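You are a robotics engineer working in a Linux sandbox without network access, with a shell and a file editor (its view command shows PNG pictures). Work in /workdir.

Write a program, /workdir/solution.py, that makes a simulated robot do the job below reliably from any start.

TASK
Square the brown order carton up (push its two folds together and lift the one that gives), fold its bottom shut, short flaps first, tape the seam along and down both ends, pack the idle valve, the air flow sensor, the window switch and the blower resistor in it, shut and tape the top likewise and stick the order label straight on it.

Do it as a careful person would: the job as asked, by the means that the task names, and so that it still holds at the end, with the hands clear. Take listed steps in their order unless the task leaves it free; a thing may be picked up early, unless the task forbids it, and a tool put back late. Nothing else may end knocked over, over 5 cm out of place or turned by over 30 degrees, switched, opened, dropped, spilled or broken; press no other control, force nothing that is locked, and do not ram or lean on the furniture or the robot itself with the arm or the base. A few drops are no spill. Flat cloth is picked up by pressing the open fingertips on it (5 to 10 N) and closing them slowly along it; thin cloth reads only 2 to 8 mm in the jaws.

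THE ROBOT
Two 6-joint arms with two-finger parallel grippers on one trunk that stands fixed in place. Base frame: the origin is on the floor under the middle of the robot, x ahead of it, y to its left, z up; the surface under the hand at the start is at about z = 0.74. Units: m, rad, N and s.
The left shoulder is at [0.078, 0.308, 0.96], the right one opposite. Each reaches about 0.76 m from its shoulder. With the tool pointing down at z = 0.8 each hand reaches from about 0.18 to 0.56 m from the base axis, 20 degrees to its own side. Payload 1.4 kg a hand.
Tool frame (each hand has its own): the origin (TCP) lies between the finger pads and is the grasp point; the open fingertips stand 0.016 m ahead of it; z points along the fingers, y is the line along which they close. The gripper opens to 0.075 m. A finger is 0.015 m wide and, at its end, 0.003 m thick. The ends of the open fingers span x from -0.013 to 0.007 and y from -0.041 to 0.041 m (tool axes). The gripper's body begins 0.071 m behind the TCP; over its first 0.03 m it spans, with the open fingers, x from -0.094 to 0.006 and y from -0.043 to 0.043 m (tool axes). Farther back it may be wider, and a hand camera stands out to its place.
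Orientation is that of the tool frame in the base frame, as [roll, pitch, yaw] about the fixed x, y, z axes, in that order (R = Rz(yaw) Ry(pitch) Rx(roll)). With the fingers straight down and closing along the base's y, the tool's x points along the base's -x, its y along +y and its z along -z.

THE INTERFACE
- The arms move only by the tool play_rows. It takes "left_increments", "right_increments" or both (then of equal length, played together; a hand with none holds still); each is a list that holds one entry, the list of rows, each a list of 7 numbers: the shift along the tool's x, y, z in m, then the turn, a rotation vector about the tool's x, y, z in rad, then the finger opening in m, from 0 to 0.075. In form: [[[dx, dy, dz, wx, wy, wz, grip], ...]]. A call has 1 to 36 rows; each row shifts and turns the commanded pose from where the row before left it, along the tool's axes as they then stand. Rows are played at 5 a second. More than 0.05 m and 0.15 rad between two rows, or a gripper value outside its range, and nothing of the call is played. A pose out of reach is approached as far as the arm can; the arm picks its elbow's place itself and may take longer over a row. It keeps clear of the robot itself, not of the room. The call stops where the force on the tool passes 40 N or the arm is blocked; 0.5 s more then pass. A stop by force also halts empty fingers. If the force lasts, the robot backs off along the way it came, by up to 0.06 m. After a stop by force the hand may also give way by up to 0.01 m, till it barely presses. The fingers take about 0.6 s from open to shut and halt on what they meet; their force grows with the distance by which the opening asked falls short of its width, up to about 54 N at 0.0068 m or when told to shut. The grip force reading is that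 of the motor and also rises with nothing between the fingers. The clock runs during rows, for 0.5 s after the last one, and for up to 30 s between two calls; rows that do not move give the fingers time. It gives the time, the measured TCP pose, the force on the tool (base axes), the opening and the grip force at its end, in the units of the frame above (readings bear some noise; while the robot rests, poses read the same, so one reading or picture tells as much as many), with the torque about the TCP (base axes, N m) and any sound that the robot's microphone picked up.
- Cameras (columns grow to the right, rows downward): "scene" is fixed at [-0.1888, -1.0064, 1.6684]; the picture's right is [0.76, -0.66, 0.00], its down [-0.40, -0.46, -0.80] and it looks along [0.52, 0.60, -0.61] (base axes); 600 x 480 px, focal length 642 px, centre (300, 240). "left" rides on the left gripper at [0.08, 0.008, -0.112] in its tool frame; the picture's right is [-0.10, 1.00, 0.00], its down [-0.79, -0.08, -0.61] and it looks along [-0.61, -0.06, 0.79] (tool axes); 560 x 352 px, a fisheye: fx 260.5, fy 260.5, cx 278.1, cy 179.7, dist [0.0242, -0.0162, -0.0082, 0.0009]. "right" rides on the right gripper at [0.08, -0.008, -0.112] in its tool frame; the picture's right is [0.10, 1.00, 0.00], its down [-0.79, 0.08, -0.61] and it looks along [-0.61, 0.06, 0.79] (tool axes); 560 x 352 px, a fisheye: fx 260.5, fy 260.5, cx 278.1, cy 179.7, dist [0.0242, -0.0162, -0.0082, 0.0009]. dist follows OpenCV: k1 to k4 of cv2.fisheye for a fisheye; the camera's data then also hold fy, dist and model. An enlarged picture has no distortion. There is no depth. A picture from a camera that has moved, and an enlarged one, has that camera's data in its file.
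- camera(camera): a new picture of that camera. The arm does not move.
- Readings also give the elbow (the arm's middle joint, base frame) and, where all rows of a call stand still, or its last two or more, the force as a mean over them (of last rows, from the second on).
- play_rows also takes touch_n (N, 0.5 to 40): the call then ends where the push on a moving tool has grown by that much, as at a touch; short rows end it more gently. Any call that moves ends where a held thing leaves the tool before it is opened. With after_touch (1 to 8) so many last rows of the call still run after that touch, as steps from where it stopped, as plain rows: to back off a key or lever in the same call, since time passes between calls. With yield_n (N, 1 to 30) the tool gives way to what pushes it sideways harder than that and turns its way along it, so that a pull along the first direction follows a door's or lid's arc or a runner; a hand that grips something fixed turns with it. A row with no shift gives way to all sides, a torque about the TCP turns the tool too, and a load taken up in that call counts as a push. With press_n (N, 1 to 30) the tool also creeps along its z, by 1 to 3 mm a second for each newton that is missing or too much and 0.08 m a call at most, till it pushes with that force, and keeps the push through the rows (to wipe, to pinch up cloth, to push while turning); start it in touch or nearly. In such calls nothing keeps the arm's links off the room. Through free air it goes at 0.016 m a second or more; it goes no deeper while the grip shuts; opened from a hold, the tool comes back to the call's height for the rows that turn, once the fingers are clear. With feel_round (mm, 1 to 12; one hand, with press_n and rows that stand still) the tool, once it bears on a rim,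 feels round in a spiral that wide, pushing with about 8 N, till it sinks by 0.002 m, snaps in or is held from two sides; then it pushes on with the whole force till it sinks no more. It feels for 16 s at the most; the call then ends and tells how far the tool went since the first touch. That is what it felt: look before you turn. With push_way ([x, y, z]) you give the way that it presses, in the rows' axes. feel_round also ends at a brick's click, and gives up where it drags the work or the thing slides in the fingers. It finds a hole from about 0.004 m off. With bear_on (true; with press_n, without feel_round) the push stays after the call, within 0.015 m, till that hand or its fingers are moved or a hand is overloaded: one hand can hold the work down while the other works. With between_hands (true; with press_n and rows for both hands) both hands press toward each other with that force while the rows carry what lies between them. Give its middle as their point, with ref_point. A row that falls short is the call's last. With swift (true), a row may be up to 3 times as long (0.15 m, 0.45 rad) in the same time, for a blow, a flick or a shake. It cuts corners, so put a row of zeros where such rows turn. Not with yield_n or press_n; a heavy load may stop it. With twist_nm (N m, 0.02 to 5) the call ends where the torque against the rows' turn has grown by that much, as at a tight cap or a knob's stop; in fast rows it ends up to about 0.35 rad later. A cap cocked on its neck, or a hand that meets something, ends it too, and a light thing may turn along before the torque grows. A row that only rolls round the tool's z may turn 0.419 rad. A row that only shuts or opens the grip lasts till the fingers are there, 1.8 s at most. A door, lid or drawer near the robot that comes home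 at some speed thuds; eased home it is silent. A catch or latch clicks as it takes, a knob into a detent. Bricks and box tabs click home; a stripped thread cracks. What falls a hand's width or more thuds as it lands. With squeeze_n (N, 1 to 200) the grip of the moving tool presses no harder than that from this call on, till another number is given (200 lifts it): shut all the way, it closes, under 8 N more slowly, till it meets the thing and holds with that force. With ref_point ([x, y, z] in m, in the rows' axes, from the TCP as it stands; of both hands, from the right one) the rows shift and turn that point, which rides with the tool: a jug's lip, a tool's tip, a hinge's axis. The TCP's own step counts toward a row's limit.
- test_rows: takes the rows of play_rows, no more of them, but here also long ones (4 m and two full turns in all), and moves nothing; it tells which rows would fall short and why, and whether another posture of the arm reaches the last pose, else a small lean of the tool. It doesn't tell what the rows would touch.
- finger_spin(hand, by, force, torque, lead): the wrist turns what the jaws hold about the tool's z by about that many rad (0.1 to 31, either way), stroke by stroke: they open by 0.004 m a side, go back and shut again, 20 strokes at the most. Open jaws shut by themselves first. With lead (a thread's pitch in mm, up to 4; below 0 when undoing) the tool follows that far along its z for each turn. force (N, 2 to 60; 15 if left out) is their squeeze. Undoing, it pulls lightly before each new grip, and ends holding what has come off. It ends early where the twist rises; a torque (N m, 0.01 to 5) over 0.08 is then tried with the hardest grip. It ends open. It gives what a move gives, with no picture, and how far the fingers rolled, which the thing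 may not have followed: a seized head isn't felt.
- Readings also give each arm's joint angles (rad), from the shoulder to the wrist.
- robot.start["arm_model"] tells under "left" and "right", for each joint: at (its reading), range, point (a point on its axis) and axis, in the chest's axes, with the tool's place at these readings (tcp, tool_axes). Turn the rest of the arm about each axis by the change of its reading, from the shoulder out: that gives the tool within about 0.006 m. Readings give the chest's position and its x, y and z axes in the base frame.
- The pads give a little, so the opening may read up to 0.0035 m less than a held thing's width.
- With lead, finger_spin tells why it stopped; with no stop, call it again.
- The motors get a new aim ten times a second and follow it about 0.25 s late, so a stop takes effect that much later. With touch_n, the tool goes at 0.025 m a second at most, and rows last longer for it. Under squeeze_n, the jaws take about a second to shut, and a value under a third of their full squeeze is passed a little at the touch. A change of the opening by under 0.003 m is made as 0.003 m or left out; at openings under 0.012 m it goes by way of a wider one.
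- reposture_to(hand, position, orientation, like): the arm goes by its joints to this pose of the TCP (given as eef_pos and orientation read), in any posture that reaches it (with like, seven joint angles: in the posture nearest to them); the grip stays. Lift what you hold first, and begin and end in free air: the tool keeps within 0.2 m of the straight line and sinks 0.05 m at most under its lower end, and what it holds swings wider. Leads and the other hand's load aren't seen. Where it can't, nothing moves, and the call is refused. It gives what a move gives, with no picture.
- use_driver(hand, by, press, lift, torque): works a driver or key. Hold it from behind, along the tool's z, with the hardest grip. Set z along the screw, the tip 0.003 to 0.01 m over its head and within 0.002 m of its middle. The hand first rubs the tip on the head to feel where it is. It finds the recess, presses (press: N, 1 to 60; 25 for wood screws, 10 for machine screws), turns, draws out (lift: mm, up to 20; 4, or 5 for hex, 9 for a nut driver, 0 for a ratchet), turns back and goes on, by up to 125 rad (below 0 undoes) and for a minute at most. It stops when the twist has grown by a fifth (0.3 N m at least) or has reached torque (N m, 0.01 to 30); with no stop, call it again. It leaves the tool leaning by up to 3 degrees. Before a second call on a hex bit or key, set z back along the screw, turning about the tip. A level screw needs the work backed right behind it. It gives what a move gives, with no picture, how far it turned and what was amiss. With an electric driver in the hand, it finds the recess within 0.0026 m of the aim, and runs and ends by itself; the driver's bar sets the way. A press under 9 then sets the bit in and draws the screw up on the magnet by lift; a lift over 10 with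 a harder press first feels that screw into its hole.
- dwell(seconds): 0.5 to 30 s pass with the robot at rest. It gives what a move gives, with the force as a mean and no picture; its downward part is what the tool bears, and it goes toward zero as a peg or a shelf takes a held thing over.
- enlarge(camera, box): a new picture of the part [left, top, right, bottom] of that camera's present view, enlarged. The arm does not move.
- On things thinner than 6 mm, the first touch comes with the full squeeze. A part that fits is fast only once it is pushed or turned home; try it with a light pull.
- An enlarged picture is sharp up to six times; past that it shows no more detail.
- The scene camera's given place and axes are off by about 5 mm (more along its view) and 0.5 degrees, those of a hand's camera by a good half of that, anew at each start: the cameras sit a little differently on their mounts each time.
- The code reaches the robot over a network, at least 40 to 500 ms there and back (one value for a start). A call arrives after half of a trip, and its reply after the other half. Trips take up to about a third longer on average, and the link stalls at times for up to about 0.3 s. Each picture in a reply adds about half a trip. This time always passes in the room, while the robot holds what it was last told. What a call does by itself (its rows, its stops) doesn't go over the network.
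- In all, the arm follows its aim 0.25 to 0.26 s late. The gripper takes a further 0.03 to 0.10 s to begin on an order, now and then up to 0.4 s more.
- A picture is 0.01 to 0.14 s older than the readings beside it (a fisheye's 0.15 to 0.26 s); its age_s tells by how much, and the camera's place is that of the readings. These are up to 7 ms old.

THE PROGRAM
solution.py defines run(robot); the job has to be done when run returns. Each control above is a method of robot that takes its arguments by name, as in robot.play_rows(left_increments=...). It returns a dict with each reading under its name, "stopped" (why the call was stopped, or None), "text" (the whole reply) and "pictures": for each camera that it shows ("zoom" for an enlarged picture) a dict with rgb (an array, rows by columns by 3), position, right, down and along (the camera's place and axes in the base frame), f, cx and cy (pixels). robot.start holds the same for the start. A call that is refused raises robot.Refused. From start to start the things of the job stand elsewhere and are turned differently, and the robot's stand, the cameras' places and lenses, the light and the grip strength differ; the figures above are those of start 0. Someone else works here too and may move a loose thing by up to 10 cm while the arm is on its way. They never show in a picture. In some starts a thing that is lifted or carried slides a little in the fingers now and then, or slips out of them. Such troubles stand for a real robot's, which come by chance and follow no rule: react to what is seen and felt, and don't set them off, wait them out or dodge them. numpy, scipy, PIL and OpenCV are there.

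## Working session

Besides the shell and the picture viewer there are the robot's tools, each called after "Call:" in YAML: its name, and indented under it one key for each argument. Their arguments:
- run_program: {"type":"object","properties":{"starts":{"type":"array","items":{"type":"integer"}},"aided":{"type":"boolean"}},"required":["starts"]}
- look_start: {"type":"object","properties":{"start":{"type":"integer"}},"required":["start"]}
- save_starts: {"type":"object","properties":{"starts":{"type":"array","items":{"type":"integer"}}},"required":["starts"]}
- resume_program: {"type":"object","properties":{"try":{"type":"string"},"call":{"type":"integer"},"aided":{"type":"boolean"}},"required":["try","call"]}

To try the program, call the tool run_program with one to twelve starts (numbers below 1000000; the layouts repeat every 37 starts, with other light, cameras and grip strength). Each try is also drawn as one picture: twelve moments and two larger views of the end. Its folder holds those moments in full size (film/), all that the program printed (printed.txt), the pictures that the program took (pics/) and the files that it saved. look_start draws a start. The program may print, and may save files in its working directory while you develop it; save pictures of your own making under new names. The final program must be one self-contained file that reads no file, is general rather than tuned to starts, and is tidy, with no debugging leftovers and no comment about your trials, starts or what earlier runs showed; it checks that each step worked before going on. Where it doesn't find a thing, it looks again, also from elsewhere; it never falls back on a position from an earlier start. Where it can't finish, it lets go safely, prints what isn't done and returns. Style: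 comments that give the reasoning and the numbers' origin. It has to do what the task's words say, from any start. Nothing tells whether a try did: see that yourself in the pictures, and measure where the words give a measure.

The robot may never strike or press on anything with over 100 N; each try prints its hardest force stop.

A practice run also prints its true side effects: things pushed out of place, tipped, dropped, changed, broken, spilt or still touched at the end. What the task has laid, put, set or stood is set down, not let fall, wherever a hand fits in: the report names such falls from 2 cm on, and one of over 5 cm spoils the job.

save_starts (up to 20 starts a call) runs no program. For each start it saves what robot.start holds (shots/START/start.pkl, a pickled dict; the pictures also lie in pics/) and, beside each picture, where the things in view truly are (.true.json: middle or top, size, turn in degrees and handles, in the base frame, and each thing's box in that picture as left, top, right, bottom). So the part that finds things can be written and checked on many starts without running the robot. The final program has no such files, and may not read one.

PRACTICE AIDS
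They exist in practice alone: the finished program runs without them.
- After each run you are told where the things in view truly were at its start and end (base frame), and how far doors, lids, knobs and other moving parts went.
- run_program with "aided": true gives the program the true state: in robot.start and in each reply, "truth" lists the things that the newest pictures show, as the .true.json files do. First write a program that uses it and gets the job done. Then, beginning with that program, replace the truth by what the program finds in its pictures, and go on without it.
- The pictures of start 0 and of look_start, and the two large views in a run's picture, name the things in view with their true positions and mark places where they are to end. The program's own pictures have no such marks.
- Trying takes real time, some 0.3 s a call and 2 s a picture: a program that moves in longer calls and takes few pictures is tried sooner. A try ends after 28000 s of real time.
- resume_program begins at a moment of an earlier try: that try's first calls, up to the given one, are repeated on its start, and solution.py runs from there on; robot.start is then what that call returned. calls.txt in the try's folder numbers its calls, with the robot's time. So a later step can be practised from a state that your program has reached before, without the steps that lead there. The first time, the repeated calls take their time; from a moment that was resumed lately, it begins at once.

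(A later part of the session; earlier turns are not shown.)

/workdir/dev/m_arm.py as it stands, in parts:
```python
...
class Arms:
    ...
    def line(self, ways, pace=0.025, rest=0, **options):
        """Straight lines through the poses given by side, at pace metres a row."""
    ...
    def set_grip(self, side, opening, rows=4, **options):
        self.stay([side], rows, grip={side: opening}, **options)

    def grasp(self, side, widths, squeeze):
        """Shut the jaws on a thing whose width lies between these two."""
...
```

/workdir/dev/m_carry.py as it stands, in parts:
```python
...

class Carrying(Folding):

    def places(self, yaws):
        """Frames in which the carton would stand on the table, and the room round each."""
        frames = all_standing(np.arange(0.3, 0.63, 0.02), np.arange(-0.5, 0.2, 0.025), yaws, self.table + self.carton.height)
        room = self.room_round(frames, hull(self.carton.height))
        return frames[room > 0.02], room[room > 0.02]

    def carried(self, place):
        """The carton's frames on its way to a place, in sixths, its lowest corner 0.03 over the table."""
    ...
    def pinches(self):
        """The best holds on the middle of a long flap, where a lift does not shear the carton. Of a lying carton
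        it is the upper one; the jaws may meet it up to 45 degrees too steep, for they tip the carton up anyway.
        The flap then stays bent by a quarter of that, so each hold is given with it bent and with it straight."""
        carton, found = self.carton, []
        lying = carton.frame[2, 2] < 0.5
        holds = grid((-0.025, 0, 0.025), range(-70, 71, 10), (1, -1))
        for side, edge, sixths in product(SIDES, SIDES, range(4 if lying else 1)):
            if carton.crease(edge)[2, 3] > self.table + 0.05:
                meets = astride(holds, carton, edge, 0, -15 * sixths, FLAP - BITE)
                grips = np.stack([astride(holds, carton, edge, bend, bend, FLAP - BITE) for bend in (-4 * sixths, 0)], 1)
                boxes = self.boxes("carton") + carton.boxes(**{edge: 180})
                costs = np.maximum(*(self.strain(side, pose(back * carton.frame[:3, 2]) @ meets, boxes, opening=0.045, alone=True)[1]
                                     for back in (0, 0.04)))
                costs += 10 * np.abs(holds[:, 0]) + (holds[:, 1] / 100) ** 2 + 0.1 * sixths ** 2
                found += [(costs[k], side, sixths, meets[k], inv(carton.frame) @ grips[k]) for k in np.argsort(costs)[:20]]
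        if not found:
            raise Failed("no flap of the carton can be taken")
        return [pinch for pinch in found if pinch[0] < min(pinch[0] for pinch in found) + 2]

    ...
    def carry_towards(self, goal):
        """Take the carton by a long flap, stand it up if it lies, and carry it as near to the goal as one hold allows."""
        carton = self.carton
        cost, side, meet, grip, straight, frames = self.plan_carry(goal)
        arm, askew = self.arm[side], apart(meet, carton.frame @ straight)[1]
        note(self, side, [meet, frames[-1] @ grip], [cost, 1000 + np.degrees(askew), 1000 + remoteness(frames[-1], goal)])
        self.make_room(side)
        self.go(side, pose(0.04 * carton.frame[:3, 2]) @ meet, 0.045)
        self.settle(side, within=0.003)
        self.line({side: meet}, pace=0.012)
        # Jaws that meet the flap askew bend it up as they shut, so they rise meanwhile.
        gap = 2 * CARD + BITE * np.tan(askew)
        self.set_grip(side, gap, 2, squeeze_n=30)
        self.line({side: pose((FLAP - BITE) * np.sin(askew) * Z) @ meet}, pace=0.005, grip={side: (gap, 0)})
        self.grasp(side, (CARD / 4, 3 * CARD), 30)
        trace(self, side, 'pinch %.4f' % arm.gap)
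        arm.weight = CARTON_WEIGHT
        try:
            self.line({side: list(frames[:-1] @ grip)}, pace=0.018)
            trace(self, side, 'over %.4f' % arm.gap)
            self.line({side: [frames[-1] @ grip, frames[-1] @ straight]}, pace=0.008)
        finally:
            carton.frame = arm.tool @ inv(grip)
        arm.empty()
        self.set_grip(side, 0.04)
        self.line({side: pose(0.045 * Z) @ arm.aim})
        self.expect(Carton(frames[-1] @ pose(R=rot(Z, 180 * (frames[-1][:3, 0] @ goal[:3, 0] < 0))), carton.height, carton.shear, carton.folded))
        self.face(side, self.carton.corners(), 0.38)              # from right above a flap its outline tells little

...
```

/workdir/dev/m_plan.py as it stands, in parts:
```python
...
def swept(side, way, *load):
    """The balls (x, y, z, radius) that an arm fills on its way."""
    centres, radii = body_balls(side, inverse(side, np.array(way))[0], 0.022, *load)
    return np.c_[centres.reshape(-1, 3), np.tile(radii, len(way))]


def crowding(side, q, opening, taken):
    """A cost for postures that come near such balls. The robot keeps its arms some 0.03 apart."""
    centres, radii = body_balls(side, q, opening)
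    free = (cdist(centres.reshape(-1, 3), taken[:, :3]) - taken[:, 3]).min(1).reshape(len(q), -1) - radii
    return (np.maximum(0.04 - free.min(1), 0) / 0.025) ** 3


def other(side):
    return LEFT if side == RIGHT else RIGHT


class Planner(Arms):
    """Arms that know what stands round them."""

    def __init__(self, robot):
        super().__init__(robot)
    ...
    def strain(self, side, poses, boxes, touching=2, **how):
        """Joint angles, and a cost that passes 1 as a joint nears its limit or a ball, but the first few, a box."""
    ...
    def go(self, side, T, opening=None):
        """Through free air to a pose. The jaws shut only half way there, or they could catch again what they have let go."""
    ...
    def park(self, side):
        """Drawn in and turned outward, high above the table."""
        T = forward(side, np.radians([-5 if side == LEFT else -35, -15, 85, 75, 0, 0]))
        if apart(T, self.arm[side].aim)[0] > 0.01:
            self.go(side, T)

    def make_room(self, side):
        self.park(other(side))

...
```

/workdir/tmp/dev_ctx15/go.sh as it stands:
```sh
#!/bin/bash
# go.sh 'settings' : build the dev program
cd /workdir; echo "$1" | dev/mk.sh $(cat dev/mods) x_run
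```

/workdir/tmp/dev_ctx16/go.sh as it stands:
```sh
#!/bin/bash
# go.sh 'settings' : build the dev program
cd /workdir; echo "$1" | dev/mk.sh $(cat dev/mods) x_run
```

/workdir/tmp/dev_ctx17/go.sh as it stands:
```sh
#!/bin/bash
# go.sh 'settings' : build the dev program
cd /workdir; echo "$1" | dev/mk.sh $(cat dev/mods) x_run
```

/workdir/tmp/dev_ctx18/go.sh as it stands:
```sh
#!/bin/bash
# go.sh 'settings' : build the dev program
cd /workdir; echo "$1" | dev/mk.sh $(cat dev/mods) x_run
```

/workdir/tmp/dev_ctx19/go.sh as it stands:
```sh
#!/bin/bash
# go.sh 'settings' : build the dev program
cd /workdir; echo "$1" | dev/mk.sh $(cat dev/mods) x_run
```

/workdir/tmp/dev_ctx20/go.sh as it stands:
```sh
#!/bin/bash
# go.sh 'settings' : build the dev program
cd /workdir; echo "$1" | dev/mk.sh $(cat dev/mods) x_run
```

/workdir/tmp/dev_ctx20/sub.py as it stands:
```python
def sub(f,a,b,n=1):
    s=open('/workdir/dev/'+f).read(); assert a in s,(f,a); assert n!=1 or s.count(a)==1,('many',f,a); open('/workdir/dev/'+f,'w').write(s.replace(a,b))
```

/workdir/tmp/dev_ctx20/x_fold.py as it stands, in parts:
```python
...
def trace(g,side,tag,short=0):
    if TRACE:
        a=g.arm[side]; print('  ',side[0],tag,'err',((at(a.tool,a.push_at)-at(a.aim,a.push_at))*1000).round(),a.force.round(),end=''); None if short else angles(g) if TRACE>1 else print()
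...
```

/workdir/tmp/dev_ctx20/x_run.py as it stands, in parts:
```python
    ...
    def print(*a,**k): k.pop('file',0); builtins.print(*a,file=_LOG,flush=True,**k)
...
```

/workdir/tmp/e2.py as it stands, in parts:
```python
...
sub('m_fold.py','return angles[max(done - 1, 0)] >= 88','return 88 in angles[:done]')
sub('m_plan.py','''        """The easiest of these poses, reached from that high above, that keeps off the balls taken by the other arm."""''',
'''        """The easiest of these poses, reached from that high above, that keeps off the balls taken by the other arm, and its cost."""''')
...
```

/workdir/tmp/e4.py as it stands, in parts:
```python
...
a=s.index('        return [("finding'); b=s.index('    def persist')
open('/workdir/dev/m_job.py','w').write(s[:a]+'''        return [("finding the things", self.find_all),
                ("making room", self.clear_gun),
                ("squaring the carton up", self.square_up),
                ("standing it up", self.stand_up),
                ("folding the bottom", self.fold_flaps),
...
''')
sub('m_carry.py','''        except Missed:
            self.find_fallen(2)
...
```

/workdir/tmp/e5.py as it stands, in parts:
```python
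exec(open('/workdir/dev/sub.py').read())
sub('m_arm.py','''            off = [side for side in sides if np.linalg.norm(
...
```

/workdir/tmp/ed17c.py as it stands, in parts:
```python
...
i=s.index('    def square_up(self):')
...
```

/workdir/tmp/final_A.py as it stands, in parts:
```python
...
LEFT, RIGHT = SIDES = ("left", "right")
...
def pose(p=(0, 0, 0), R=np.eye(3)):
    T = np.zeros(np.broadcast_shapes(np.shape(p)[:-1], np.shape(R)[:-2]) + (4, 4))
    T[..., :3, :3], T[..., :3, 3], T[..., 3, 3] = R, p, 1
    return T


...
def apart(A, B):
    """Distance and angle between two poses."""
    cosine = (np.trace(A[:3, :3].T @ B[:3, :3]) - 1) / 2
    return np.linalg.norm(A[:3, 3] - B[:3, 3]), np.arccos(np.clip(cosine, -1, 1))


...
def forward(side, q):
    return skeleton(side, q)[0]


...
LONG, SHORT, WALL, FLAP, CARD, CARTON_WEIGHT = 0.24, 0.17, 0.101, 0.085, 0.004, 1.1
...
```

```bash
cd /workdir && cat dev/m_find.py | sed -n 1,240p
```

```text
# ------------------------------------------------------------------ finding the things

CELL = 0.004
GROUND = np.stack(np.meshgrid(np.arange(0.1, 1.1, CELL), np.arange(-1, 0.7, CELL), 0, indexing="ij"), -1)[:, :, 0]


def fused(views, stuff, height):
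    """What the views say, from -1 to 1, about each cell of a level sheet. Near and steep views count most."""
    points, total, weight = GROUND + height * Z, 0, 1e-3
    for view in views:
        way = points - view.frame[:3, 3]
        evidence = view.sample(view.evidence(stuff), points) * (way[..., 2] / length(way) ** 2) ** 2
        total, weight = total + evidence, weight + np.abs(evidence)
    return total / weight


def blobs(mask, thinnest):
    """The cells of each connected patch, the largest first."""
    size = int(thinnest / CELL) | 1
    mask = cv2.morphologyEx(np.uint8(mask), cv2.MORPH_OPEN, cv2.getStructuringElement(cv2.MORPH_ELLIPSE, (size, size)))
    count, labels = cv2.connectedComponents(mask, connectivity=4)
    return sorted((GROUND[labels == k][:, :2] for k in range(1, count)), key=len, reverse=True)


def rectangle(cells):
    """Middle, heading of the longer side, and both sides of the tightest rectangle."""
    middle, sides, angle = cv2.minAreaRect(np.float32(cells))
    return np.array([*middle, angle + 90 * (sides[0] < sides[1])]), np.sort(sides)[::-1]


def likest(found, sides, name):
    """The patch that is most like a rectangle with these sides."""
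    misfits = [length(rectangle(cells)[1] / sides - 1) for cells in found]
    if min(misfits, default=1) > 0.45:
        raise Failed("the %s is not in sight" % name)
    return found[np.argmin(misfits)]


def within(outline, points):
    """How far points lie inside a convex outline that runs anticlockwise."""
    inward = unit(np.roll(outline, -1, 0) - outline) @ [[0, 1], [-1, 0]]
    return (points[..., :2] @ inward.T - dot(outline, inward)).min(-1)


class Finding(Seeing):

    outline = gun = carton = None             # the table's outline, the gun's frame, and the carton once it is open
    taped, packed = False, 0                  # the bottom, and how many parts

    def look(self, side):
        view = super().look(side)
        if self.outline is not None:
            view.mark_table(self.outline, self.table)
        return view

    def find_all(self):
        views = self.survey()
        self.find_table(views)
        self.find_flat(views, level=0.008)
        self.find_sheet(views)
        self.find_gun(views)
        self.find_label(views)
        self.gun_home = self.gun
        if not self.find_parts(views, 4) and not self.look_for_parts(4, self.parts + [self.label]):
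            raise Failed("not all four parts are in sight")

    def expect(self, carton):
        self.carton, self.solids["carton"] = carton, carton.boxes()

    def view_carton(self, again):
        """Pictures from each hand that has the carton in sight; a free hand goes to look if none has it whole."""
        points = np.vstack(corners_of(self.solids["carton"]))
        shares = {side: self.share_seen(side, arm.aim[None], points)[0] for side, arm in self.arm.items() if not arm.push.any()}
        views = []
        if again or max(shares.values()) < 0.8:
            side = RIGHT if again % 2 and not len(self.arm[RIGHT].load) or LEFT not in shares else LEFT
            views.append(self.look_at(side, points, 0.38, again))
            del shares[side]
        return views + [self.look(side) for side in shares if shares[side] > 0.4]

    def fit_carton(self, patches, carton, shear):
        for spread in ((0.012, 0.012, 4, shear), (0.05, 0.05, 15, shear), (0.006, 0.006, 3, shear)):
            change, match = fit(patches, lambda *move: corners_of(carton.moved(*move).boxes()), np.zeros(4), spread)
            carton = carton.moved(*change)
            if match > 0.95 and length(change[:2]) < 0.025:
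                break
        return sum(patch.under(corners_of(carton.boxes())).sum() for patch in patches), match, carton

    def gapes(self, views, carton):
        """For a carton just turned over: 1 if its opening is as unevenly lit as an inside (by 0.3 and more), -1 if as evenly as a wall."""
        opening = at(carton.frame, grid(np.linspace(-0.1, 0.1, 20), np.linspace(-0.065, 0.065, 14), [-carton.height]))
        lights = [view.sample(np.where(view.hidden, np.nan, view.light), opening[None], np.nan)
                  for view in views if unit(view.frame[:3, 3] - opening.mean(0))[2] > 0.4]
        spreads = [np.ptp(np.nanpercentile(light, (15, 85))) for light in lights if np.isfinite(light).sum() > 60]
        return np.clip((max(spreads, default=0.2) - 0.2) / 0.1, -1, 1) * (carton.frame[2, 2] < -0.5)

    def find_carton(self, rivals=(), shear=2.5, **folded):
        """Put right where the carton stands and, till its flaps hold it, how far it is out of square. Rivals are other ways it may be.
        Gives how well its tape is seen, from -1 to 1."""
        self.carton.folded.update(folded)
        if self.taped or self.carton.folded[LEFT] >= 45:
            shear = self.carton.shear = 0
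        self.solids["carton"] = [box for carton in (self.carton, *rivals) for box in carton.boxes()]
        for again in range(5):
            views = self.view_carton(again)
            for view in views:
                view.hide_boxes(self.boxes("carton", "sheet", "trunk"), nearer=length(self.carton.middle - view.frame[:3, 3]) + 0.08)
            patches = patches_of(views, "card", self.carton.middle, 0.25)
            fits = [self.fit_carton(patches, carton, shear) for carton in (self.carton, *rivals)]
            # Its outline is much the same whichever side it lies on, but its tape and its opening tell.
            strips = [Patch(view, "tape", self.carton.middle, 0.25) for view in views if min(self.carton.folded.values()) == 90]

            def tape(carton, ends):
                return np.concatenate([[0], *(strip.under(carton.tape(strip.frame[:3, 3], ends)) for strip in strips)])

            scores = np.array([area * (1 + 0.06 * self.gapes(views, carton)) + tape(carton, False).sum() + 2 * tape(carton, True).sum()
                               for area, _, carton in fits])
            best = scores.argmax() if scores.max() > scores[0] + 0.012 * abs(fits[0][0]) else 0
            area, match, carton = fits[best]
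            seen(self, views, carton, match); area < 6000 and print('  area', area); (rivals or strips) and print('  rivals', [(round(f[0]), round(float(self.gapes(views, f[2])), 1), round(tape(f[2], 0).sum()), round(tape(f[2], 1).sum()), round(float(agreement(tape(f[2], 0))), 2)) for f in fits])
            # A few hundred pixels of brown floor are no carton, and one that seems to have its opening up has to show it.
            sure = area > 2500 and abs(carton.shear) < 30 and (again > 1 or carton.frame[2, 2] > -0.5 or self.gapes(views, carton) > 0)
            if sure and match > 0.88 - 0.04 * again:
                self.expect(carton)
                return agreement(tape(carton, False))
        raise Failed("the carton does not stand as it should")

    def find_table(self, views):
        blue = [cells for cells in blobs(fused(views, "thing", self.table) < -0.6, 0.03) if len(cells) * CELL ** 2 > 0.02]
        if not blue:
            raise Failed("the table is not in sight")
        self.outline = cv2.approxPolyDP(cv2.convexHull(np.float32(np.vstack(blue))), 0.008, True)[:, 0]
        self.on_table = within(self.outline, GROUND) > 0.004
        for view in views:
            view.mark_table(self.outline, self.table)

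    def find_flat(self, views, level=0.0):
        """The flat carton, and from it the table's height where the views allow that."""
        cells = likest(blobs((fused(views, "card", self.table + 0.01) > 0.3) & self.on_table, 0.1), (0.41, 0.27), "flat carton")
        guess = np.r_[rectangle(cells)[0], self.table]
        # The dark slots between the flaps lie 0.035 from the middle, away from the fold that gives.
        slots = grid(np.arange(-0.045, -0.025, 0.001), (-0.11, -0.09, -0.07, 0.07, 0.09, 0.11), [0.012]).reshape(-1, 6, 3)
        contrast = np.array([[np.ptp(view.sample(np.where(view.hidden, np.nan, view.light), at(standing(*guess), slots * (way, 1, 1)), np.nan), 0)
                              for view in views] for way in (1, -1)])
        guess[2] += 180 * (np.nanmedian(contrast[1]) > np.nanmedian(contrast[0]))
        found, _ = fit(patches_of(views, "card", guess[[0, 1, 3]], 0.27, 8),
                       lambda *place: corners_of(flat_boxes(standing(*place) @ pose(-SHORT / 2 * X))), guess, (0.006, 0.006, 1.5, level))
        self.table, self.flat = found[3], standing(*found) @ pose(-SHORT / 2 * X)
        self.solids["carton"] = flat_boxes(self.flat)

    def find_sheet(self, views):
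        white = blobs((fused(views, "paper", self.table + 0.01) > 0.5) & self.on_table, 0.02)
        if not white:
            raise Failed("the instruction sheet is not in sight")
        # Its foot is the longest edge that faces the robot.
        hull = cv2.approxPolyDP(cv2.convexHull(np.float32(white[0])), 0.015, True)[:, 0]
        edges = np.roll(hull, -1, 0) - hull
        k = edges[:, 1].argmin()
        foot = standing(*(hull[k] + edges[k] / 2), heading(edges[k]) + 90, self.table)
        found, _ = fit(patches_of(views, "paper", at(foot, (0.07, 0, 0.13)), 0.3),
                       lambda *place: corners_of(sheet_boxes(foot @ standing(*place, 0))[:1]), np.zeros(3), (0.01, 0.02, 2))
        self.solids["sheet"] = sheet_boxes(foot @ standing(*found, 0))

    def find_gun(self, views):
        """The roll's hub is the broadest red thing on the table, and what is red beside that is the handle."""
        height = self.table + GUN_HALF
        for view in views:
            view.hide_boxes(self.solids["sheet"][:1] + self.solids["carton"])
        redness = cv2.blur(fused(views, "red", height + GUN_HALF), (15, 15))
        roll = GROUND[self.on_table][redness[self.on_table].argmax(), :2]
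        red = roll - GROUND[fused(views, "red", height) > 0.3][:, :2]
        yaw = heading(red[np.abs(length(red) - 0.14) < 0.055].sum(0)) - 11
        guess = np.r_[roll - (rot(Z, yaw) @ ROLL)[:2], yaw]
        found, match = fit(patches_of(views, "gun", (*guess[:2], height), 0.19),
                           lambda *place: [at(standing(*place, height), solid) for solid in GUN_SHAPE], guess, (0.012, 0.012, 6))
        seen_gun(self, views, match, standing(*found, height))
        if match < 0.6:
            raise Failed("the tape gun is not in sight")
        self.expect_gun(standing(*found, height))

    def expect_gun(self, gun):
        self.gun, self.solids["gun"] = gun, gun_boxes(gun)

    def find_label(self, views):
        height = self.table + FEEDER_HEIGHT
        guess = rectangle(likest(blobs((fused(views, "paper", height) > 0) & self.on_table, 0.04), LABEL[:2], "label"))[0]
        found, _ = fit(patches_of(views, "paper", (*guess[:2], height), 0.1),
                       lambda *place: [Box(standing(*place, height), -LABEL / 2, LABEL / 2).corners()], guess, (0.004, 0.004, 3))
        # The feeder hands the label out towards the worker.
        self.label = standing(*found[:2], wrap(found[2], 180), height)
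        self.solids["feeder"] = feeder_boxes(self.label)

    def expect_parts(self, parts):
        self.parts, self.solids["parts"] = list(parts), [*map(part_box, parts)]

    def find_parts(self, views, count, region=True, pixels=700):
        """Whatever else lies on that region of the table and has a part's size. Tells whether there are that many.
        A part fills 200 to 600 pixels in each of up to five views, a seam or shadow far fewer."""
        height, found = self.table + PART[2] / 2, []
        known = self.boxes("trunk", "parts") + TRUNK[:1] + ([hull(self.carton.height).placed(self.carton.frame)] if self.carton else [])
        for view in views:
            view.hide_boxes(known + [Box(self.label, -LABEL / 2, LABEL / 2)])
        clear = np.min([box.distance(GROUND + height * Z) for box in known], 0) > 0.008
        for cells in blobs((fused(views, "part", height) > 0.4) & self.on_table & clear & region, 0.012):
            sides = rectangle(cells)[1]
            if 0.0006 < len(cells) * CELL ** 2 < 0.009 and (sides > (0.04, 0.016)).all() and min(length(cells[0] - FOOT[side][:2]) for side in SIDES) < 0.85:
                # Two parts that nearly touch make one patch.
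                shares = cv2.kmeans(np.float32(cells), 1 + int(sides[0] > 0.105), None, (cv2.TERM_CRITERIA_MAX_ITER, 20, 0), 3,
                                    cv2.KMEANS_PP_CENTERS)[1][:, 0]
                for own in (cells[shares == k] for k in set(shares)):
                    yaw = heading(np.linalg.eigh(np.cov(own.T))[1][:, 1])
                    found.append(self.fit_part(views, standing(*own.mean(0), yaw, self.table)))
        seen_parts(self, views, found)
        self.expect_parts([part for part, match, area in sorted(found, key=lambda fitted: -fitted[2]) if match > 0.15 and area > pixels][:count])
        return len(self.parts) == count

    def look_for_parts(self, count, near):
        """Ever wider round the places where parts were last known to be."""
        points = at_each(np.array(near), 0.07 * Box.SIGNS[::2] * (1, 1, 0)).reshape(-1, 3) * (1, 1, 0) + self.table * Z
        views, away = [], length(GROUND[:, :, None, :2] - np.array(near)[:, :2, 3]).min(-1)
        for again in range(6):
            views.append(self.look_at(SIDES[again % 3 == 2], points, 0.4, again, self.boxes("trunk", "parts", "sheet", "gun")))
            if self.find_parts(views, count, away < 0.2 + 0.1 * again, 150):
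                return True
        return False

    def fit_part(self, views, guess, turned=12):
        patches = patches_of(views, "part", at(guess, PART[2] / 2 * Z), 0.075)
        found, match = fit(patches, lambda x, y, yaw, *size: [part_box(guess @ standing(x, y, yaw, 0), size).corners()],
                           np.r_[0, 0, 0, PART - 0.01 * Y], (0.004, 0.004, turned, 0.002, 0.005, 0.002))
        part = guess @ standing(*found[:3], 0)
        return part, match, sum(patch.under([part_box(part, PART).corners()]).clip(0).sum() for patch in patches)
```

```bash
cd /workdir && ls runs/113_start154/*.jpg | tr '\n' ' '; python3 - <<'E'
import cv2,numpy as np
ims=[cv2.imread('runs/113_start154/seen%04d.jpg'%n) for n in (180,199,277,361)]
print([i.shape for i in ims])
w=max(i.shape[1] for i in ims)
cv2.imwrite('tmp/a.png',np.vstack([np.pad(i,((0,0),(0,w-i.shape[1]),(0,0))) for i in ims]))
E
cat dev/m_eyes.py
```

```text
runs/113_start154/seen0036.jpg runs/113_start154/seen0060.jpg runs/113_start154/seen0089.jpg runs/113_start154/seen0104.jpg runs/113_start154/seen0119.jpg runs/113_start154/seen0134.jpg runs/113_start154/seen0145.jpg runs/113_start154/seen0159.jpg runs/113_start154/seen0171.jpg runs/113_start154/seen0180.jpg runs/113_start154/seen0187.jpg runs/113_start154/seen0199.jpg runs/113_start154/seen0245.jpg runs/113_start154/seen0248.jpg runs/113_start154/seen0257.jpg runs/113_start154/seen0264.jpg runs/113_start154/seen0277.jpg runs/113_start154/seen0328.jpg runs/113_start154/seen0331.jpg runs/113_start154/seen0340.jpg runs/113_start154/seen0347.jpg runs/113_start154/seen0361.jpg runs/113_start154/seen0393.jpg runs/113_start154/seen0396.jpg runs/113_start154/seen0403.jpg runs/113_start154/seen0425.jpg runs/113_start154/seen0438.jpg [(352, 1120, 3), (352, 560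, 3), (352, 560, 3), (352, 560, 3)]

# ------------------------------------------------------------------ looking round
# The readings are off by a degree or two in every joint, anew at each start. Both hands
# first take pictures from these postures (degrees; left, right). They stay 0.12 m over the table
# and short of the sheet's stand, see all of the table twice, and tell the joints' errors apart.

TOUR = np.radians([[[-35, 5, 80, 60, -40, -105], [-55, -5, 95, 75, 30, -10]],
                   [[-65, 30, 60, 65, 20, -35], [-55, -5, 140, 10, 45, 10]],
                   [[-30, -5, 90, 70, 0, -5], [-20, -40, 120, 60, 20, 40]],
                   [[-75, 0, 145, 35, 75, 60], [-30, -45, 130, 30, -5, -20]],
                   [[-25, -10, 75, 70, -10, -80], [25, -5, 110, 75, -30, -25]],
                   [[10, -25, 105, 50, -40, -5], [55, 0, 70, 75, -10, -10]],
                   [[30, -15, 140, 30, -35, -50], [50, 20, 55, 75, -25, 60]]])


def matched_rays(views):
    """For each two views, the rays to the features that both show."""
    sift, found, pairs = cv2.SIFT_create(1500, contrastThreshold=0.02), [], {}
    for view in views:
        points, looks = sift.detectAndCompute(cv2.cvtColor(view.rgb, cv2.COLOR_RGB2GRAY), np.uint8(~view.hidden))
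        if len(points) < 2:
            raise Failed("a hand's camera shows nothing")
        found.append((view.rays([point.pt for point in points]), np.sqrt(looks / looks.sum(1, keepdims=True))))
    for i, j in zip(*np.triu_indices(len(views), 1)):
        alike = found[i][1] @ found[j][1].T
        best, (second, first) = alike.argmax(1), np.partition(alike, -2, 1)[:, -2:].T
        sure = (1 - first < 0.6 * (1 - second)) & (alike.argmax(0)[best] == np.arange(len(best)))
        if sure.sum() >= 15:
            pairs[i, j] = found[i][0][sure], found[j][0][best[sure]]
    return pairs


def calibrate(views):
    """The joint offsets and camera mounts with which matched rays meet; the views' frames are put right too.
    Gives six offsets and the mount's shift and turn for each arm."""
    pairs, count = matched_rays(views), len(views)
    # The spread of each unknown, as the robot's description has it; each single posture may be off by 0.06 degrees.
    spread = np.r_[np.tile([0.02, 0.008, 0.008, 0.06, 0.04, 0.06] + [0.002, 0.002, 0.006] + [0.005] * 3, 2), [0.001] * 6 * count]
    mounts = [inv(forward(view.name, view.joints)) @ view.frame for view in views]
    errors = np.zeros(len(spread))
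    for tolerance in (0.05, 0.02, 0.008, 0.004, 0.002, 0.002, 0.002):
        effects = np.zeros((count, 6, len(errors)))       # of each unknown on each camera's place and turn
        for k, view in enumerate(views):
            arm, own = 12 * SIDES.index(view.name) + np.arange(12), 24 + 6 * k + np.arange(6)
            tool, points, axes = skeleton(view.name, view.joints + errors[arm[:6]] + errors[own])
            view.frame = tool @ mounts[k] @ pose(errors[arm[6:9]], turn_by(errors[arm[9:]]))
            effects[k][:, arm[:6]] = effects[k][:, own] = np.c_[cross(axes, view.frame[:3, 3] - points), axes].T
            effects[k][:3, arm[6:9]] = effects[k][3:, arm[9:]] = view.frame[:3, :3]
        curvature, slope = np.diag(spread ** -2), errors / spread ** 2
        for (i, j), (a, b) in pairs.items():
            a, b = a @ views[i].frame[:3, :3].T, b @ views[j].frame[:3, :3].T
            base = views[i].frame[:3, 3] - views[j].frame[:3, 3]
            scale = np.hypot(length(cross(a, base)), length(cross(b, base)))
            miss = cross(a, b) @ base / scale
            shift = cross(a, b) - np.outer(cross(a, b) @ unit(base), unit(base))
            rows = np.c_[shift, cross(a, cross(b, base)), -shift, cross(b, cross(base, a))] / scale[:, None]
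            weighed = rows.T / (1 + (miss / tolerance) ** 2) ** 2 / 0.002 ** 2
            effect = np.vstack(effects[[i, j]])
            curvature += effect.T @ (weighed @ rows) @ effect
            slope += effect.T @ (weighed @ miss)
        errors -= np.linalg.solve(curvature, slope)
    return errors[:24].reshape(2, 12)


class Seeing(Planner):

    def look(self, side):
        arm = self.arm[side]
        if self.moving:                       # the arm follows late, and a picture is up to 0.26 s old
            self.wait(0.5)
        view = View(side, self.call("camera", camera=side)["pictures"][side])
        view.joints, view.frame = arm.joints, arm.tool @ inv(arm.reading) @ view.frame @ arm.mount
        for body in self.arm.values():
            centres, radii = body_balls(body.side, body.joints, body.gap, body.load)
            view.hide(centres, radii)
        return view

    def survey(self):
        """Pictures of the whole table, which also calibrate the arms."""
        views = []
        for arm in self.arm.values():
            arm.grip = 0
        for postures in TOUR:
            rows = 3 + int(max(np.abs((q - self.arm[side].q) * SWEEP).max() for side, q in zip(SIDES, postures)) / 0.03)
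            self.play({side: [*np.linspace(self.arm[side].q, q, rows), q, q] for side, q in zip(SIDES, postures)})
            views += [self.look(side) for side in SIDES]
        for arm, errors in zip(self.arm.values(), calibrate(views)):
            arm.offset, arm.mount = errors[:6], pose(errors[6:9], turn_by(errors[9:]))
            arm.q = arm.q + arm.offset
        self.eye = {view.name: (inv(self.arm[view.name].tool) @ view.frame, view, ~view.hidden) for view in views[-2:]}
        return views

    def share_seen(self, side, tools, points, past=()):
        """How many of these points the hand's camera shows, past the fingers and some boxes, for each tool pose."""
        mount, view, clear = self.eye[side]
        cameras = tools @ mount
        ways = points - cameras[:, None, :3, 3]
        shown = view.sample(clear, at(view.frame, ways @ cameras[:, :3, :3]))
        for box in past:
            shown *= box.entry(cameras[:, None, :3, 3], ways) > 1
        return shown.mean(1)

    def face(self, side, points, distance, again=0, past=()):
        """Move the hand no more than it takes to see the points from above. Each time again it goes elsewhere."""
        arm, middle = self.arm[side], points.mean(0)
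        random = np.random.default_rng(again)
        q = np.clip(arm.q + random.normal(0, 0.7, (6000, 6)) * random.uniform(size=(6000, 1)), LOW + 0.1, HIGH - 0.1)
        tools = forward(side, q)
        way = middle - (tools @ self.eye[side][0])[:, :3, 3]
        travel = np.abs((q - arm.q) * SWEEP).max(1)
        costs = (2 * np.abs(travel - 0.2 * (again > 0)) - 3 * self.share_seen(side, tools, points, past) + 1.5 * unit(way)[:, 2]
                 + 2 * np.log(length(way) / distance) ** 2 + 10 * (q[:, 2] < 0.6))
        good = np.argsort(costs)[:500]
        cramped = self.gaps(side, q[good], self.boxes())[1].min(1) < 0.035
        self.go(side, tools[good[cramped.argmin()]], 0)

    def look_at(self, side, *where):
        self.face(side, *where)
        return self.look(side)
```

View /workdir/tmp/a.png

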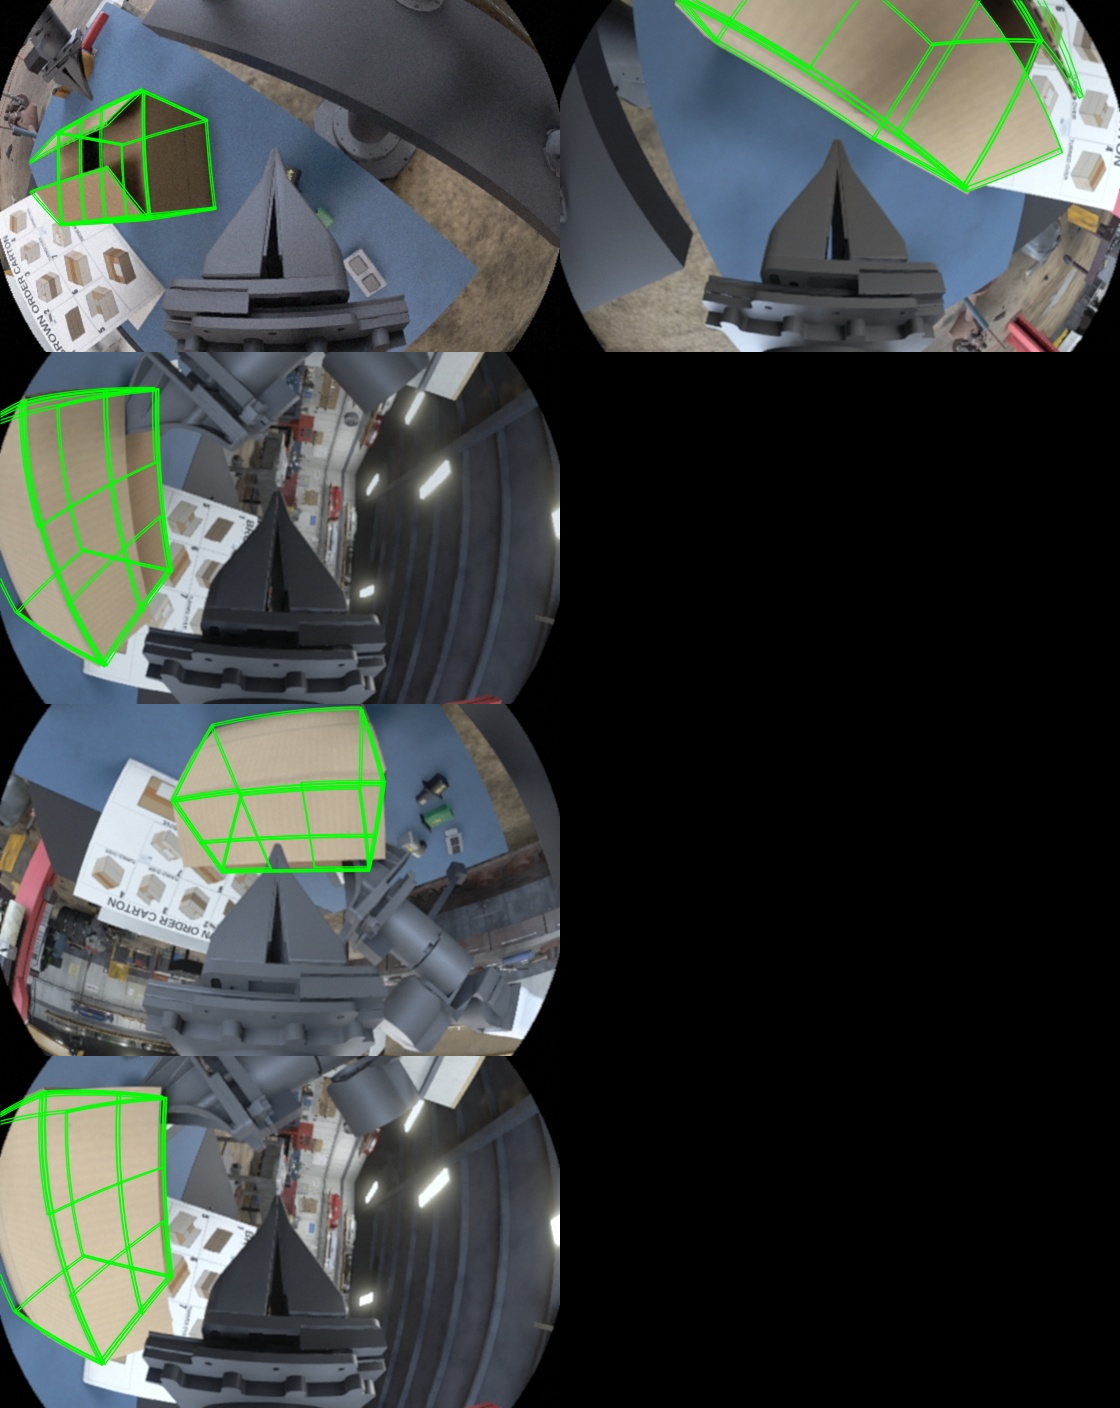

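```bash
cd /workdir && cp -r dev tmp/dev_ctx21 && python3 - <<'E'
exec(open('/workdir/dev/sub.py').read())
sub('m_plan.py','''def other(side):
    return LEFT if side == RIGHT else RIGHT
''','''def other(side):
    return LEFT if side == RIGHT else RIGHT


def parked(side):
    """The pose of an idle hand: drawn in and turned outward, high above the table."""
    return forward(side, np.radians([-5 if side == LEFT else -35, -15, 85, 75, 0, 0]))
''')
sub('m_plan.py','''        """Drawn in and turned outward, high above the table."""
        T = forward(side, np.radians([-5 if side == LEFT else -35, -15, 85, 75, 0, 0]))
        if apart(T, self.arm[side].aim)[0] > 0.01:
            self.go(side, T)
''','''        if apart(parked(side), self.arm[side].aim)[0] > 0.01:
            self.go(side, parked(side))
''')
sub('m_carry.py','''class Carrying(Folding):
''','''PINCH_OPENING = 0.065                         # jaws that meet a flap 45 degrees askew then pass its edge by 0.01


class Carrying(Folding):
''')
sub('m_carry.py','''                costs = np.maximum(*(self.strain(side, pose(back * carton.frame[:3, 2]) @ meets, boxes, opening=0.045, alone=True)[1]
                                     for back in (0, 0.04)))
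                costs += 10 * np.abs(holds[:, 0]) + (holds[:, 1] / 100) ** 2 + 0.1 * sixths ** 2
''','''                q, costs = self.strain(side, np.array([meets, pose(0.04 * carton.frame[:3, 2]) @ meets]), boxes, opening=PINCH_OPENING, alone=True)
                costs = costs.max(0) + crowding(side, q[0], PINCH_OPENING, swept(other(side), [parked(other(side))]))
                costs += 10 * np.abs(holds[:, 0]) + (holds[:, 1] / 100) ** 2 + 0.1 * sixths ** 2
''')
sub('m_carry.py','''        self.make_room(side)
        self.go(side, pose(0.04 * carton.frame[:3, 2]) @ meet, 0.045)
''','''        before = pose(0.04 * carton.frame[:3, 2]) @ meet
        self.make_room(side)
        self.go(side, before, PINCH_OPENING)
''')
sub('m_carry.py','''self.set_grip(side, gap, 2, squeeze_n=30)''','''self.set_grip(side, gap, 3, squeeze_n=30)''')
sub('m_carry.py','''        self.grasp(side, (CARD / 4, 3 * CARD), 30)
        trace(self, side, 'pinch''','''        try:
            self.grasp(side, (CARD / 4, 3 * CARD), 30)
        except Missed:                        # going straight up, the lower finger would hook the carton
            self.line({side: [meet, before]}, pace=0.012)
            raise
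        trace(self, side, 'pinch''')
E
cat dev/x_fold.py | sed -n 1,28p; grep -n "def zoomat" -A10 dev/*.py; sed -n '/def stand_up/,/^    def /p' dev/m_*.py
```

```text
import sys
DRY='dry' in sys.argv[0]
def say(*a,**k): print(*a,file=sys.stderr if DRY else sys.stdout,**k)
def show(side,way,w,tag=''):
    say(tag,[tuple(int(v) for v in np.degrees([np.pi-q[1:4].sum(),q[4],q[5]]).round()) for q in inverse(side,np.array(way))[0]])
def why(g,side,way,boxes,opening=None):
    out=[]
    for k,T in enumerate(way):
        q,room=inverse(side,T); c,r=body_balls(side,q,g.arm[side].grip if opening is None else opening,g.arm[side].load)
        bx=boxes[k] if isinstance(boxes[0],list) else boxes
        D=np.array([b.distance(c)-r for b in bx]+[g.gaps(side,q,[],opening)[1]])[:,2:]; i,j=np.unravel_index(D.argmin(),D.shape)
        out.append('room %.2f box%d ball%d %.0f'%(room,i,j+2,1000*D.min()))
    say(' | '.join(out))
def note(g,side,way,costs): show(side,way,0,sys._getframe(1).f_code.co_name+' '+side+str(np.round(costs,2)))
TRACE=True
def trace(g,side,tag,short=0):
    if TRACE:
        a=g.arm[side]; print('  ',side[0],tag,'err',((at(a.tool,a.push_at)-at(a.aim,a.push_at))*1000).round(),a.force.round(),end=''); None if short else angles(g) if TRACE>1 else print()
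def truth_line():
    short = lambda k: ''.join(w[0] for w in k.split())
    return ' '.join('%s=%.0f' % (short(k), t['now']) for k, t in sorted(TRUTH.items(), key=lambda x: x[0].split()[::-1]) if 'now' in t and abs(t['now'])>2.5 and k not in ('back wall','right wall') and not ('bottom' in k and abs(t['now']-90)<1.5))
def seen(g,views,c,match):
    B=box_of(TRUTH,0)
    print('  seen [%d] t=%.0f match %.3f'%(NCALL[0],g.readings['clock'],match),c.middle.round(3),'yaw %.1f shear %.1f'%(heading(c.frame[:3,0]),c.shear),'moved',((c.middle-g.carton.middle)*1000).round()[:2],'| true',truth_line(),*([] if B is None else [((c.middle-B[:3,3])*1000).round(),wrap(heading(c.frame[:3,0])-heading(B[:3,0]),180).round(1)])); TRUTH.clear()
    cv2.imwrite('seen%04d.jpg'%NCALL[0],np.hstack([overlay(v,c.boxes(),1) for v in views]))
def seen_gun(g,views,match,G):
    t=TRUTH.get('red tape gun'); print('  gun [%d] match %.2f'%(NCALL[0],match),G[:3,3].round(3),round(heading(G[:3,0])),*([((G[:3,3]-t['centre'])*1000).round(),round(wrap(heading(G[:3,0])-t['yaw']),1)] if t else []))
    if len(views)<5 and not DRY: cv2.imwrite('seen%04d.jpg'%NCALL[0],np.hstack([overlay(v,[at(G,s) for s in GUN_SHAPE],1) for v in views]))
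dev/base.py:101:def zoomat(g, P, w=150):
dev/base.py-102-    if not hasattr(g, 'sc'): g.sc = g.cam('scene')
dev/base.py-103-    c = proj(g.sc, P); c = np.clip(c, [w / 2, w * .4], [600 - w / 2, 480 - w * .4])
dev/base.py-104-    return g.zoom('scene', [c[0] - w / 2, c[1] - w * .4, c[0] + w / 2, c[1] + w * .4])
dev/base.py-105-def tip(p, R):
dev/base.py-106-    return pose(np.asarray(p, float) - 0.016 * R[:, 2], R)
dev/base.py-107-_TRY = np.random.default_rng(0).normal(size=(400, 3)); _TRY *= (np.linspace(0, 1, 400) ** .6 / np.linalg.norm(_TRY, axis=1))[:, None]
dev/base.py-108-def best(h, p, R, off=(0, 0, .016), need=.12):
dev/base.py-109-    for w in _TRY:
dev/base.py-110-        Q = Rot.from_rotvec(w).as_matrix() @ R; T = pose(p - Q @ np.array(off), Q)
dev/base.py-111-        if margin(h, T) > need: return T
--
dev/dbg.py:34:def zoomat(g, P, w=150):
dev/dbg.py-35-    if not _SC: _SC.append(cam(g, 'scene'))
dev/dbg.py-36-    c = np.clip(fproj(_SC[0], P), [w / 2, w * .4], [600 - w / 2, 480 - w * .4])
dev/dbg.py-37-    return g.call('enlarge', camera='scene', box=[int(b) for b in (c[0] - w / 2, c[1] - w * .4, c[0] + w / 2, c[1] + w * .4)])['pictures']['zoom']
dev/dbg.py-38-def hzoom(g, h, P, w=200):
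dev/dbg.py-39-    c = np.clip(fproj(cam(g, h), P), [w / 2, w * .4], [560 - w / 2, 352 - w * .4])
dev/dbg.py-40-    return g.call('enlarge', camera=h, box=[int(b) for b in (c[0] - w / 2, c[1] - w * .4, c[0] + w / 2, c[1] + w * .4)])['pictures']['zoom']
dev/dbg.py-41-def angles(g, c='scene'):
dev/dbg.py-42-    TRUTH.clear(); cam(g, c)
dev/dbg.py-43-    short = lambda k: ''.join(w[0] for w in k.split())
dev/dbg.py-44-    t = TRUTH.get('inside', {})
    def stand_up(self):
        """Parts that lie where the carton has to stand are first moved aside."""
        self.solids["parts"] = []
        site, ideal = self.workplace()
        self.expect_parts(self.parts)
        for _ in range(4):
            if self.workplace()[1] < ideal + 2:
                break
            k = hull(self.carton.height).placed(site).distance(np.array(self.parts)[:, :3, 3]).argmin()
            self.handle_part(self.lay_ready, k, 1 + PART_GRIPS[:, 2, 2], site, 2)
        self.to_workplace(self.working_costs)

    def pack(self):
```

```bash
cd /workdir && dev/go.sh "RESUME=('113_start154','ready0'); FIRST=5; LAST=5; LIMIT=1500
def trace(g,side,tag,short=0):
    a=g.arm[side]; C=g.carton.frame; print('  ',side[0],tag,'lag',(a.lag@C[:3,:3]*1000).round(),'turn',np.degrees(turn_of((inv(a.aim)@a.tool)[:3,:3])).round(1),(a.force@C[:3,:3]).round(),end=''); angles(g); box_true(g)
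    z=zoomat(g,g.carton.frame[:3,3],170)['rgb']; v=g.look(LEFT)
    cv2.imwrite('x%04d.jpg'%NCALL[0],np.hstack([cv2.resize(z[...,::-1],(440,352)),overlay(v,g.carton.boxes(**SHUT),1)]))
def FIX(g):
    g.hold_flaps(); trace(g,LEFT,'found')
"
```

```text
(no output)
```

Call:
resume_program:
  try: "113_start154"
  call: 187
  aided: true

```text
start 154: the program ran to its end; ended at 558 s after 46 calls; force stops 0; side effects: none; picture: runs/114_start154/film.png
truly, at the start (base frame, m): brown order carton middle [0.443, -0.277, 0.734], turned -103.0 degrees; idle valve middle [0.449, 0.055, 0.75], turned 87.0 degrees; brown order carton inside top [0.4, -0.267, 0.82], turned -103.0 degrees; air flow sensor middle [0.316, -0.053, 0.745], turned 9.0 degrees; window switch middle [0.369, 0.13, 0.747], turned 67.0 degrees; blower resistor middle [0.35, 0.021, 0.747], turned 171.0 degrees; order label middle [0.566, -0.017, 0.807], turned -127.0 degrees; brown order carton front bottom flap middle [0.352, -0.256, 0.734], turned to 0.0 degrees (shut 90.0, open 0.0); brown order carton left bottom flap middle [0.363, -0.222, 0.741], turned to 0.0 degrees (shut 90.0, open 0.0); brown order carton back bottom flap middle [0.314, -0.421, 0.743], turned to 0.0 degrees (shut 90.0, open 0.0); brown order carton right bottom flap middle [0.31, -0.457, 0.737], turned to -0.0 degrees (shut 90.0, open 0.0); brown order carton left wall middle [0.451, -0.242, 0.741], turned to 2.0 degrees (shut 90.0, open 0.0); brown order carton back wall middle [0.405, -0.442, 0.743], turned to 178.0 degrees (shut 90.0, open 0.0); brown order carton right wall middle [0.397, -0.477, 0.737], turned to 2.0 degrees (shut 90.0, open 0.0); brown order carton left top flap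 middle [0.538, -0.262, 0.741], turned to 0.0 degrees (shut 90.0, open 0.0); brown order carton front top flap middle [0.534, -0.298, 0.734], turned to 0.0 degrees (shut 90.0, open 0.0)
truly, at the end (base frame, m): brown order carton middle [0.33, -0.368, 0.868], turned -53.0 degrees; idle valve middle [0.449, 0.055, 0.75], turned 87.0 degrees; brown order carton inside top [0.399, -0.316, 0.913], turned -53.0 degrees; air flow sensor middle [0.316, -0.053, 0.745], turned 9.0 degrees; window switch middle [0.369, 0.13, 0.747], turned 67.0 degrees; blower resistor middle [0.35, 0.021, 0.747], turned 171.0 degrees; order label middle [0.566, -0.017, 0.807], turned -127.0 degrees; brown order carton front bottom flap middle [0.355, -0.35, 0.949], turned to 45.6 degrees (shut 90.0, open 0.0); brown order carton right bottom flap middle [0.448, -0.379, 0.913], turned to 92.6 degrees (shut 90.0, open 0.0); brown order carton left bottom flap middle [0.352, -0.254, 0.917], turned to 87.6 degrees (shut 90.0, open 0.0); brown order carton back bottom flap middle [0.442, -0.286, 0.945], turned to 53.4 degrees (shut 90.0, open 0.0); brown order carton right wall middle [0.474, -0.413, 0.868], turned to 89.2 degrees (shut 90.0, open 0.0); brown order carton left wall middle [0.326, -0.219, 0.868], turned to 89.2 degrees (shut 90.0, open 0.0); brown order carton front top flap middle [0.334, -0.365, 0.774], turned to 6.1 degrees (shut 90.0, open 0.0); brown order carton back wall middle [0.47, -0.264, 0.868], turned to 90.8 degrees (shut 90.0, open 0.0); brown order carton right top flap middle [0.474, -0.413, 0.778], turned to 0.0 degrees (shut 90.0, open 0.0)
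truly, parts that move: brown order carton front bottom flap turns from 90 (shut) to 0 (open) degrees: 0 at the start, -2.2 to 90.6 on the way, 45.6 at the end; brown order carton left bottom flap turns from 90 (shut) to 0 (open) degrees: 0 at the start, 0 to 116.9 on the way, 87.6 at the end; brown order carton back bottom flap turns from 90 (shut) to 0 (open) degrees: 0 at the start, -7.6 to 90.3 on the way, 53.4 at the end; brown order carton right bottom flap turns from 90 (shut) to 0 (open) degrees: -0 at the start, -1.2 to 156.6 on the way, 92.6 at the end; brown order carton left wall turns from 90 (shut) to 0 (open) degrees: 2 at the start, 2 to 135 on the way, 89.2 at the end; brown order carton back wall turns from 90 (shut) to 0 (open) degrees: 178 at the start, 45 to 178 on the way, 90.8 at the end; brown order carton right wall turns from 90 (shut) to 0 (open) degrees: 2 at the start, 2 to 135 on the way, 89.2 at the end; brown order carton left top flap turns from 90 (shut) to 0 (open) degrees: 0 at the start, 0 to 1.2 on the way, 0.8 at the end
DONE 5
```

```bash
cd /workdir && cat runs/114_start154/log.txt; python3 - <<'E'
import cv2,glob,numpy as np
cv2.imwrite('tmp/a.png',np.vstack([cv2.imread(f) for f in sorted(glob.glob('runs/114_start154/x*.jpg'))]))
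E
```

```text
hold_flaps right[0] [(35, 62, -1)]
   r across lag [ -0.  -5. -11.] turn [1.6 1.1 1.3] [ 3. -0. 16.]   t=517.1 bbf=78 fbf=77 lbf=89 rbf=93 [0.4, -0.315, 0.912] -54.0
   t=517.1 bbf=78 fbf=77 lbf=89 rbf=93 lw=90  box [ 0.402 -0.315  0.867] yaw -53.7 z [ 0.02  0.01 -1.  ]
   l hold lag [-11.  -6. -19.] turn [1.6 3.3 0.7] [ 1. -1. 19.]   t=524.6 bbf=90 fbf=79 lbf=90 rbf=93 [0.398, -0.316, 0.911] -54.0
   t=524.6 bbf=90 fbf=79 lbf=90 rbf=93 lw=90  box [ 0.399 -0.316  0.867] yaw -53.5 z [ 0.02  0.01 -1.  ]
   l alone lag [-10.  -6. -19.] turn [1.7 3.  0.7] [-1.  0. 20.]   t=529.8 bbf=90 fbf=75 lbf=90 rbf=93 [0.398, -0.316, 0.911] -54.0
   t=529.8 bbf=90 fbf=75 lbf=90 rbf=93 lw=90  box [ 0.4   -0.315  0.867] yaw -53.6 z [ 0.02  0.01 -1.  ]
  seen [218] t=537 match 0.969 [ 0.4   -0.3    0.867] yaw -49.9 shear 0.0 moved [-15. -17.] | true fbf=74 rbf=93 ftf=16 lw=90 [ 1. 16. -0.] 3.8
  rivals [(17580, -0.0, -3031, 0, -0.99)]
   l found lag [-10.  -6. -19.] turn [1.7 3.  0.7] [-1.  0. 19.]   t=536.9 bbf=90 fbf=74 lbf=90 rbf=93 ftf=16 [0.398, -0.316, 0.911] -54.0
   t=536.9 bbf=90 fbf=74 lbf=90 rbf=93 ftf=16 lw=90  box [ 0.399 -0.315  0.867] yaw -53.7 z [ 0.01  0.01 -1.  ]
   t=556.4 bbf=53 fbf=46 lbf=88 rbf=93 ftf=6 lw=89  box [ 0.4   -0.316  0.868] yaw -52.8 z [-0. -0. -1.]
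```

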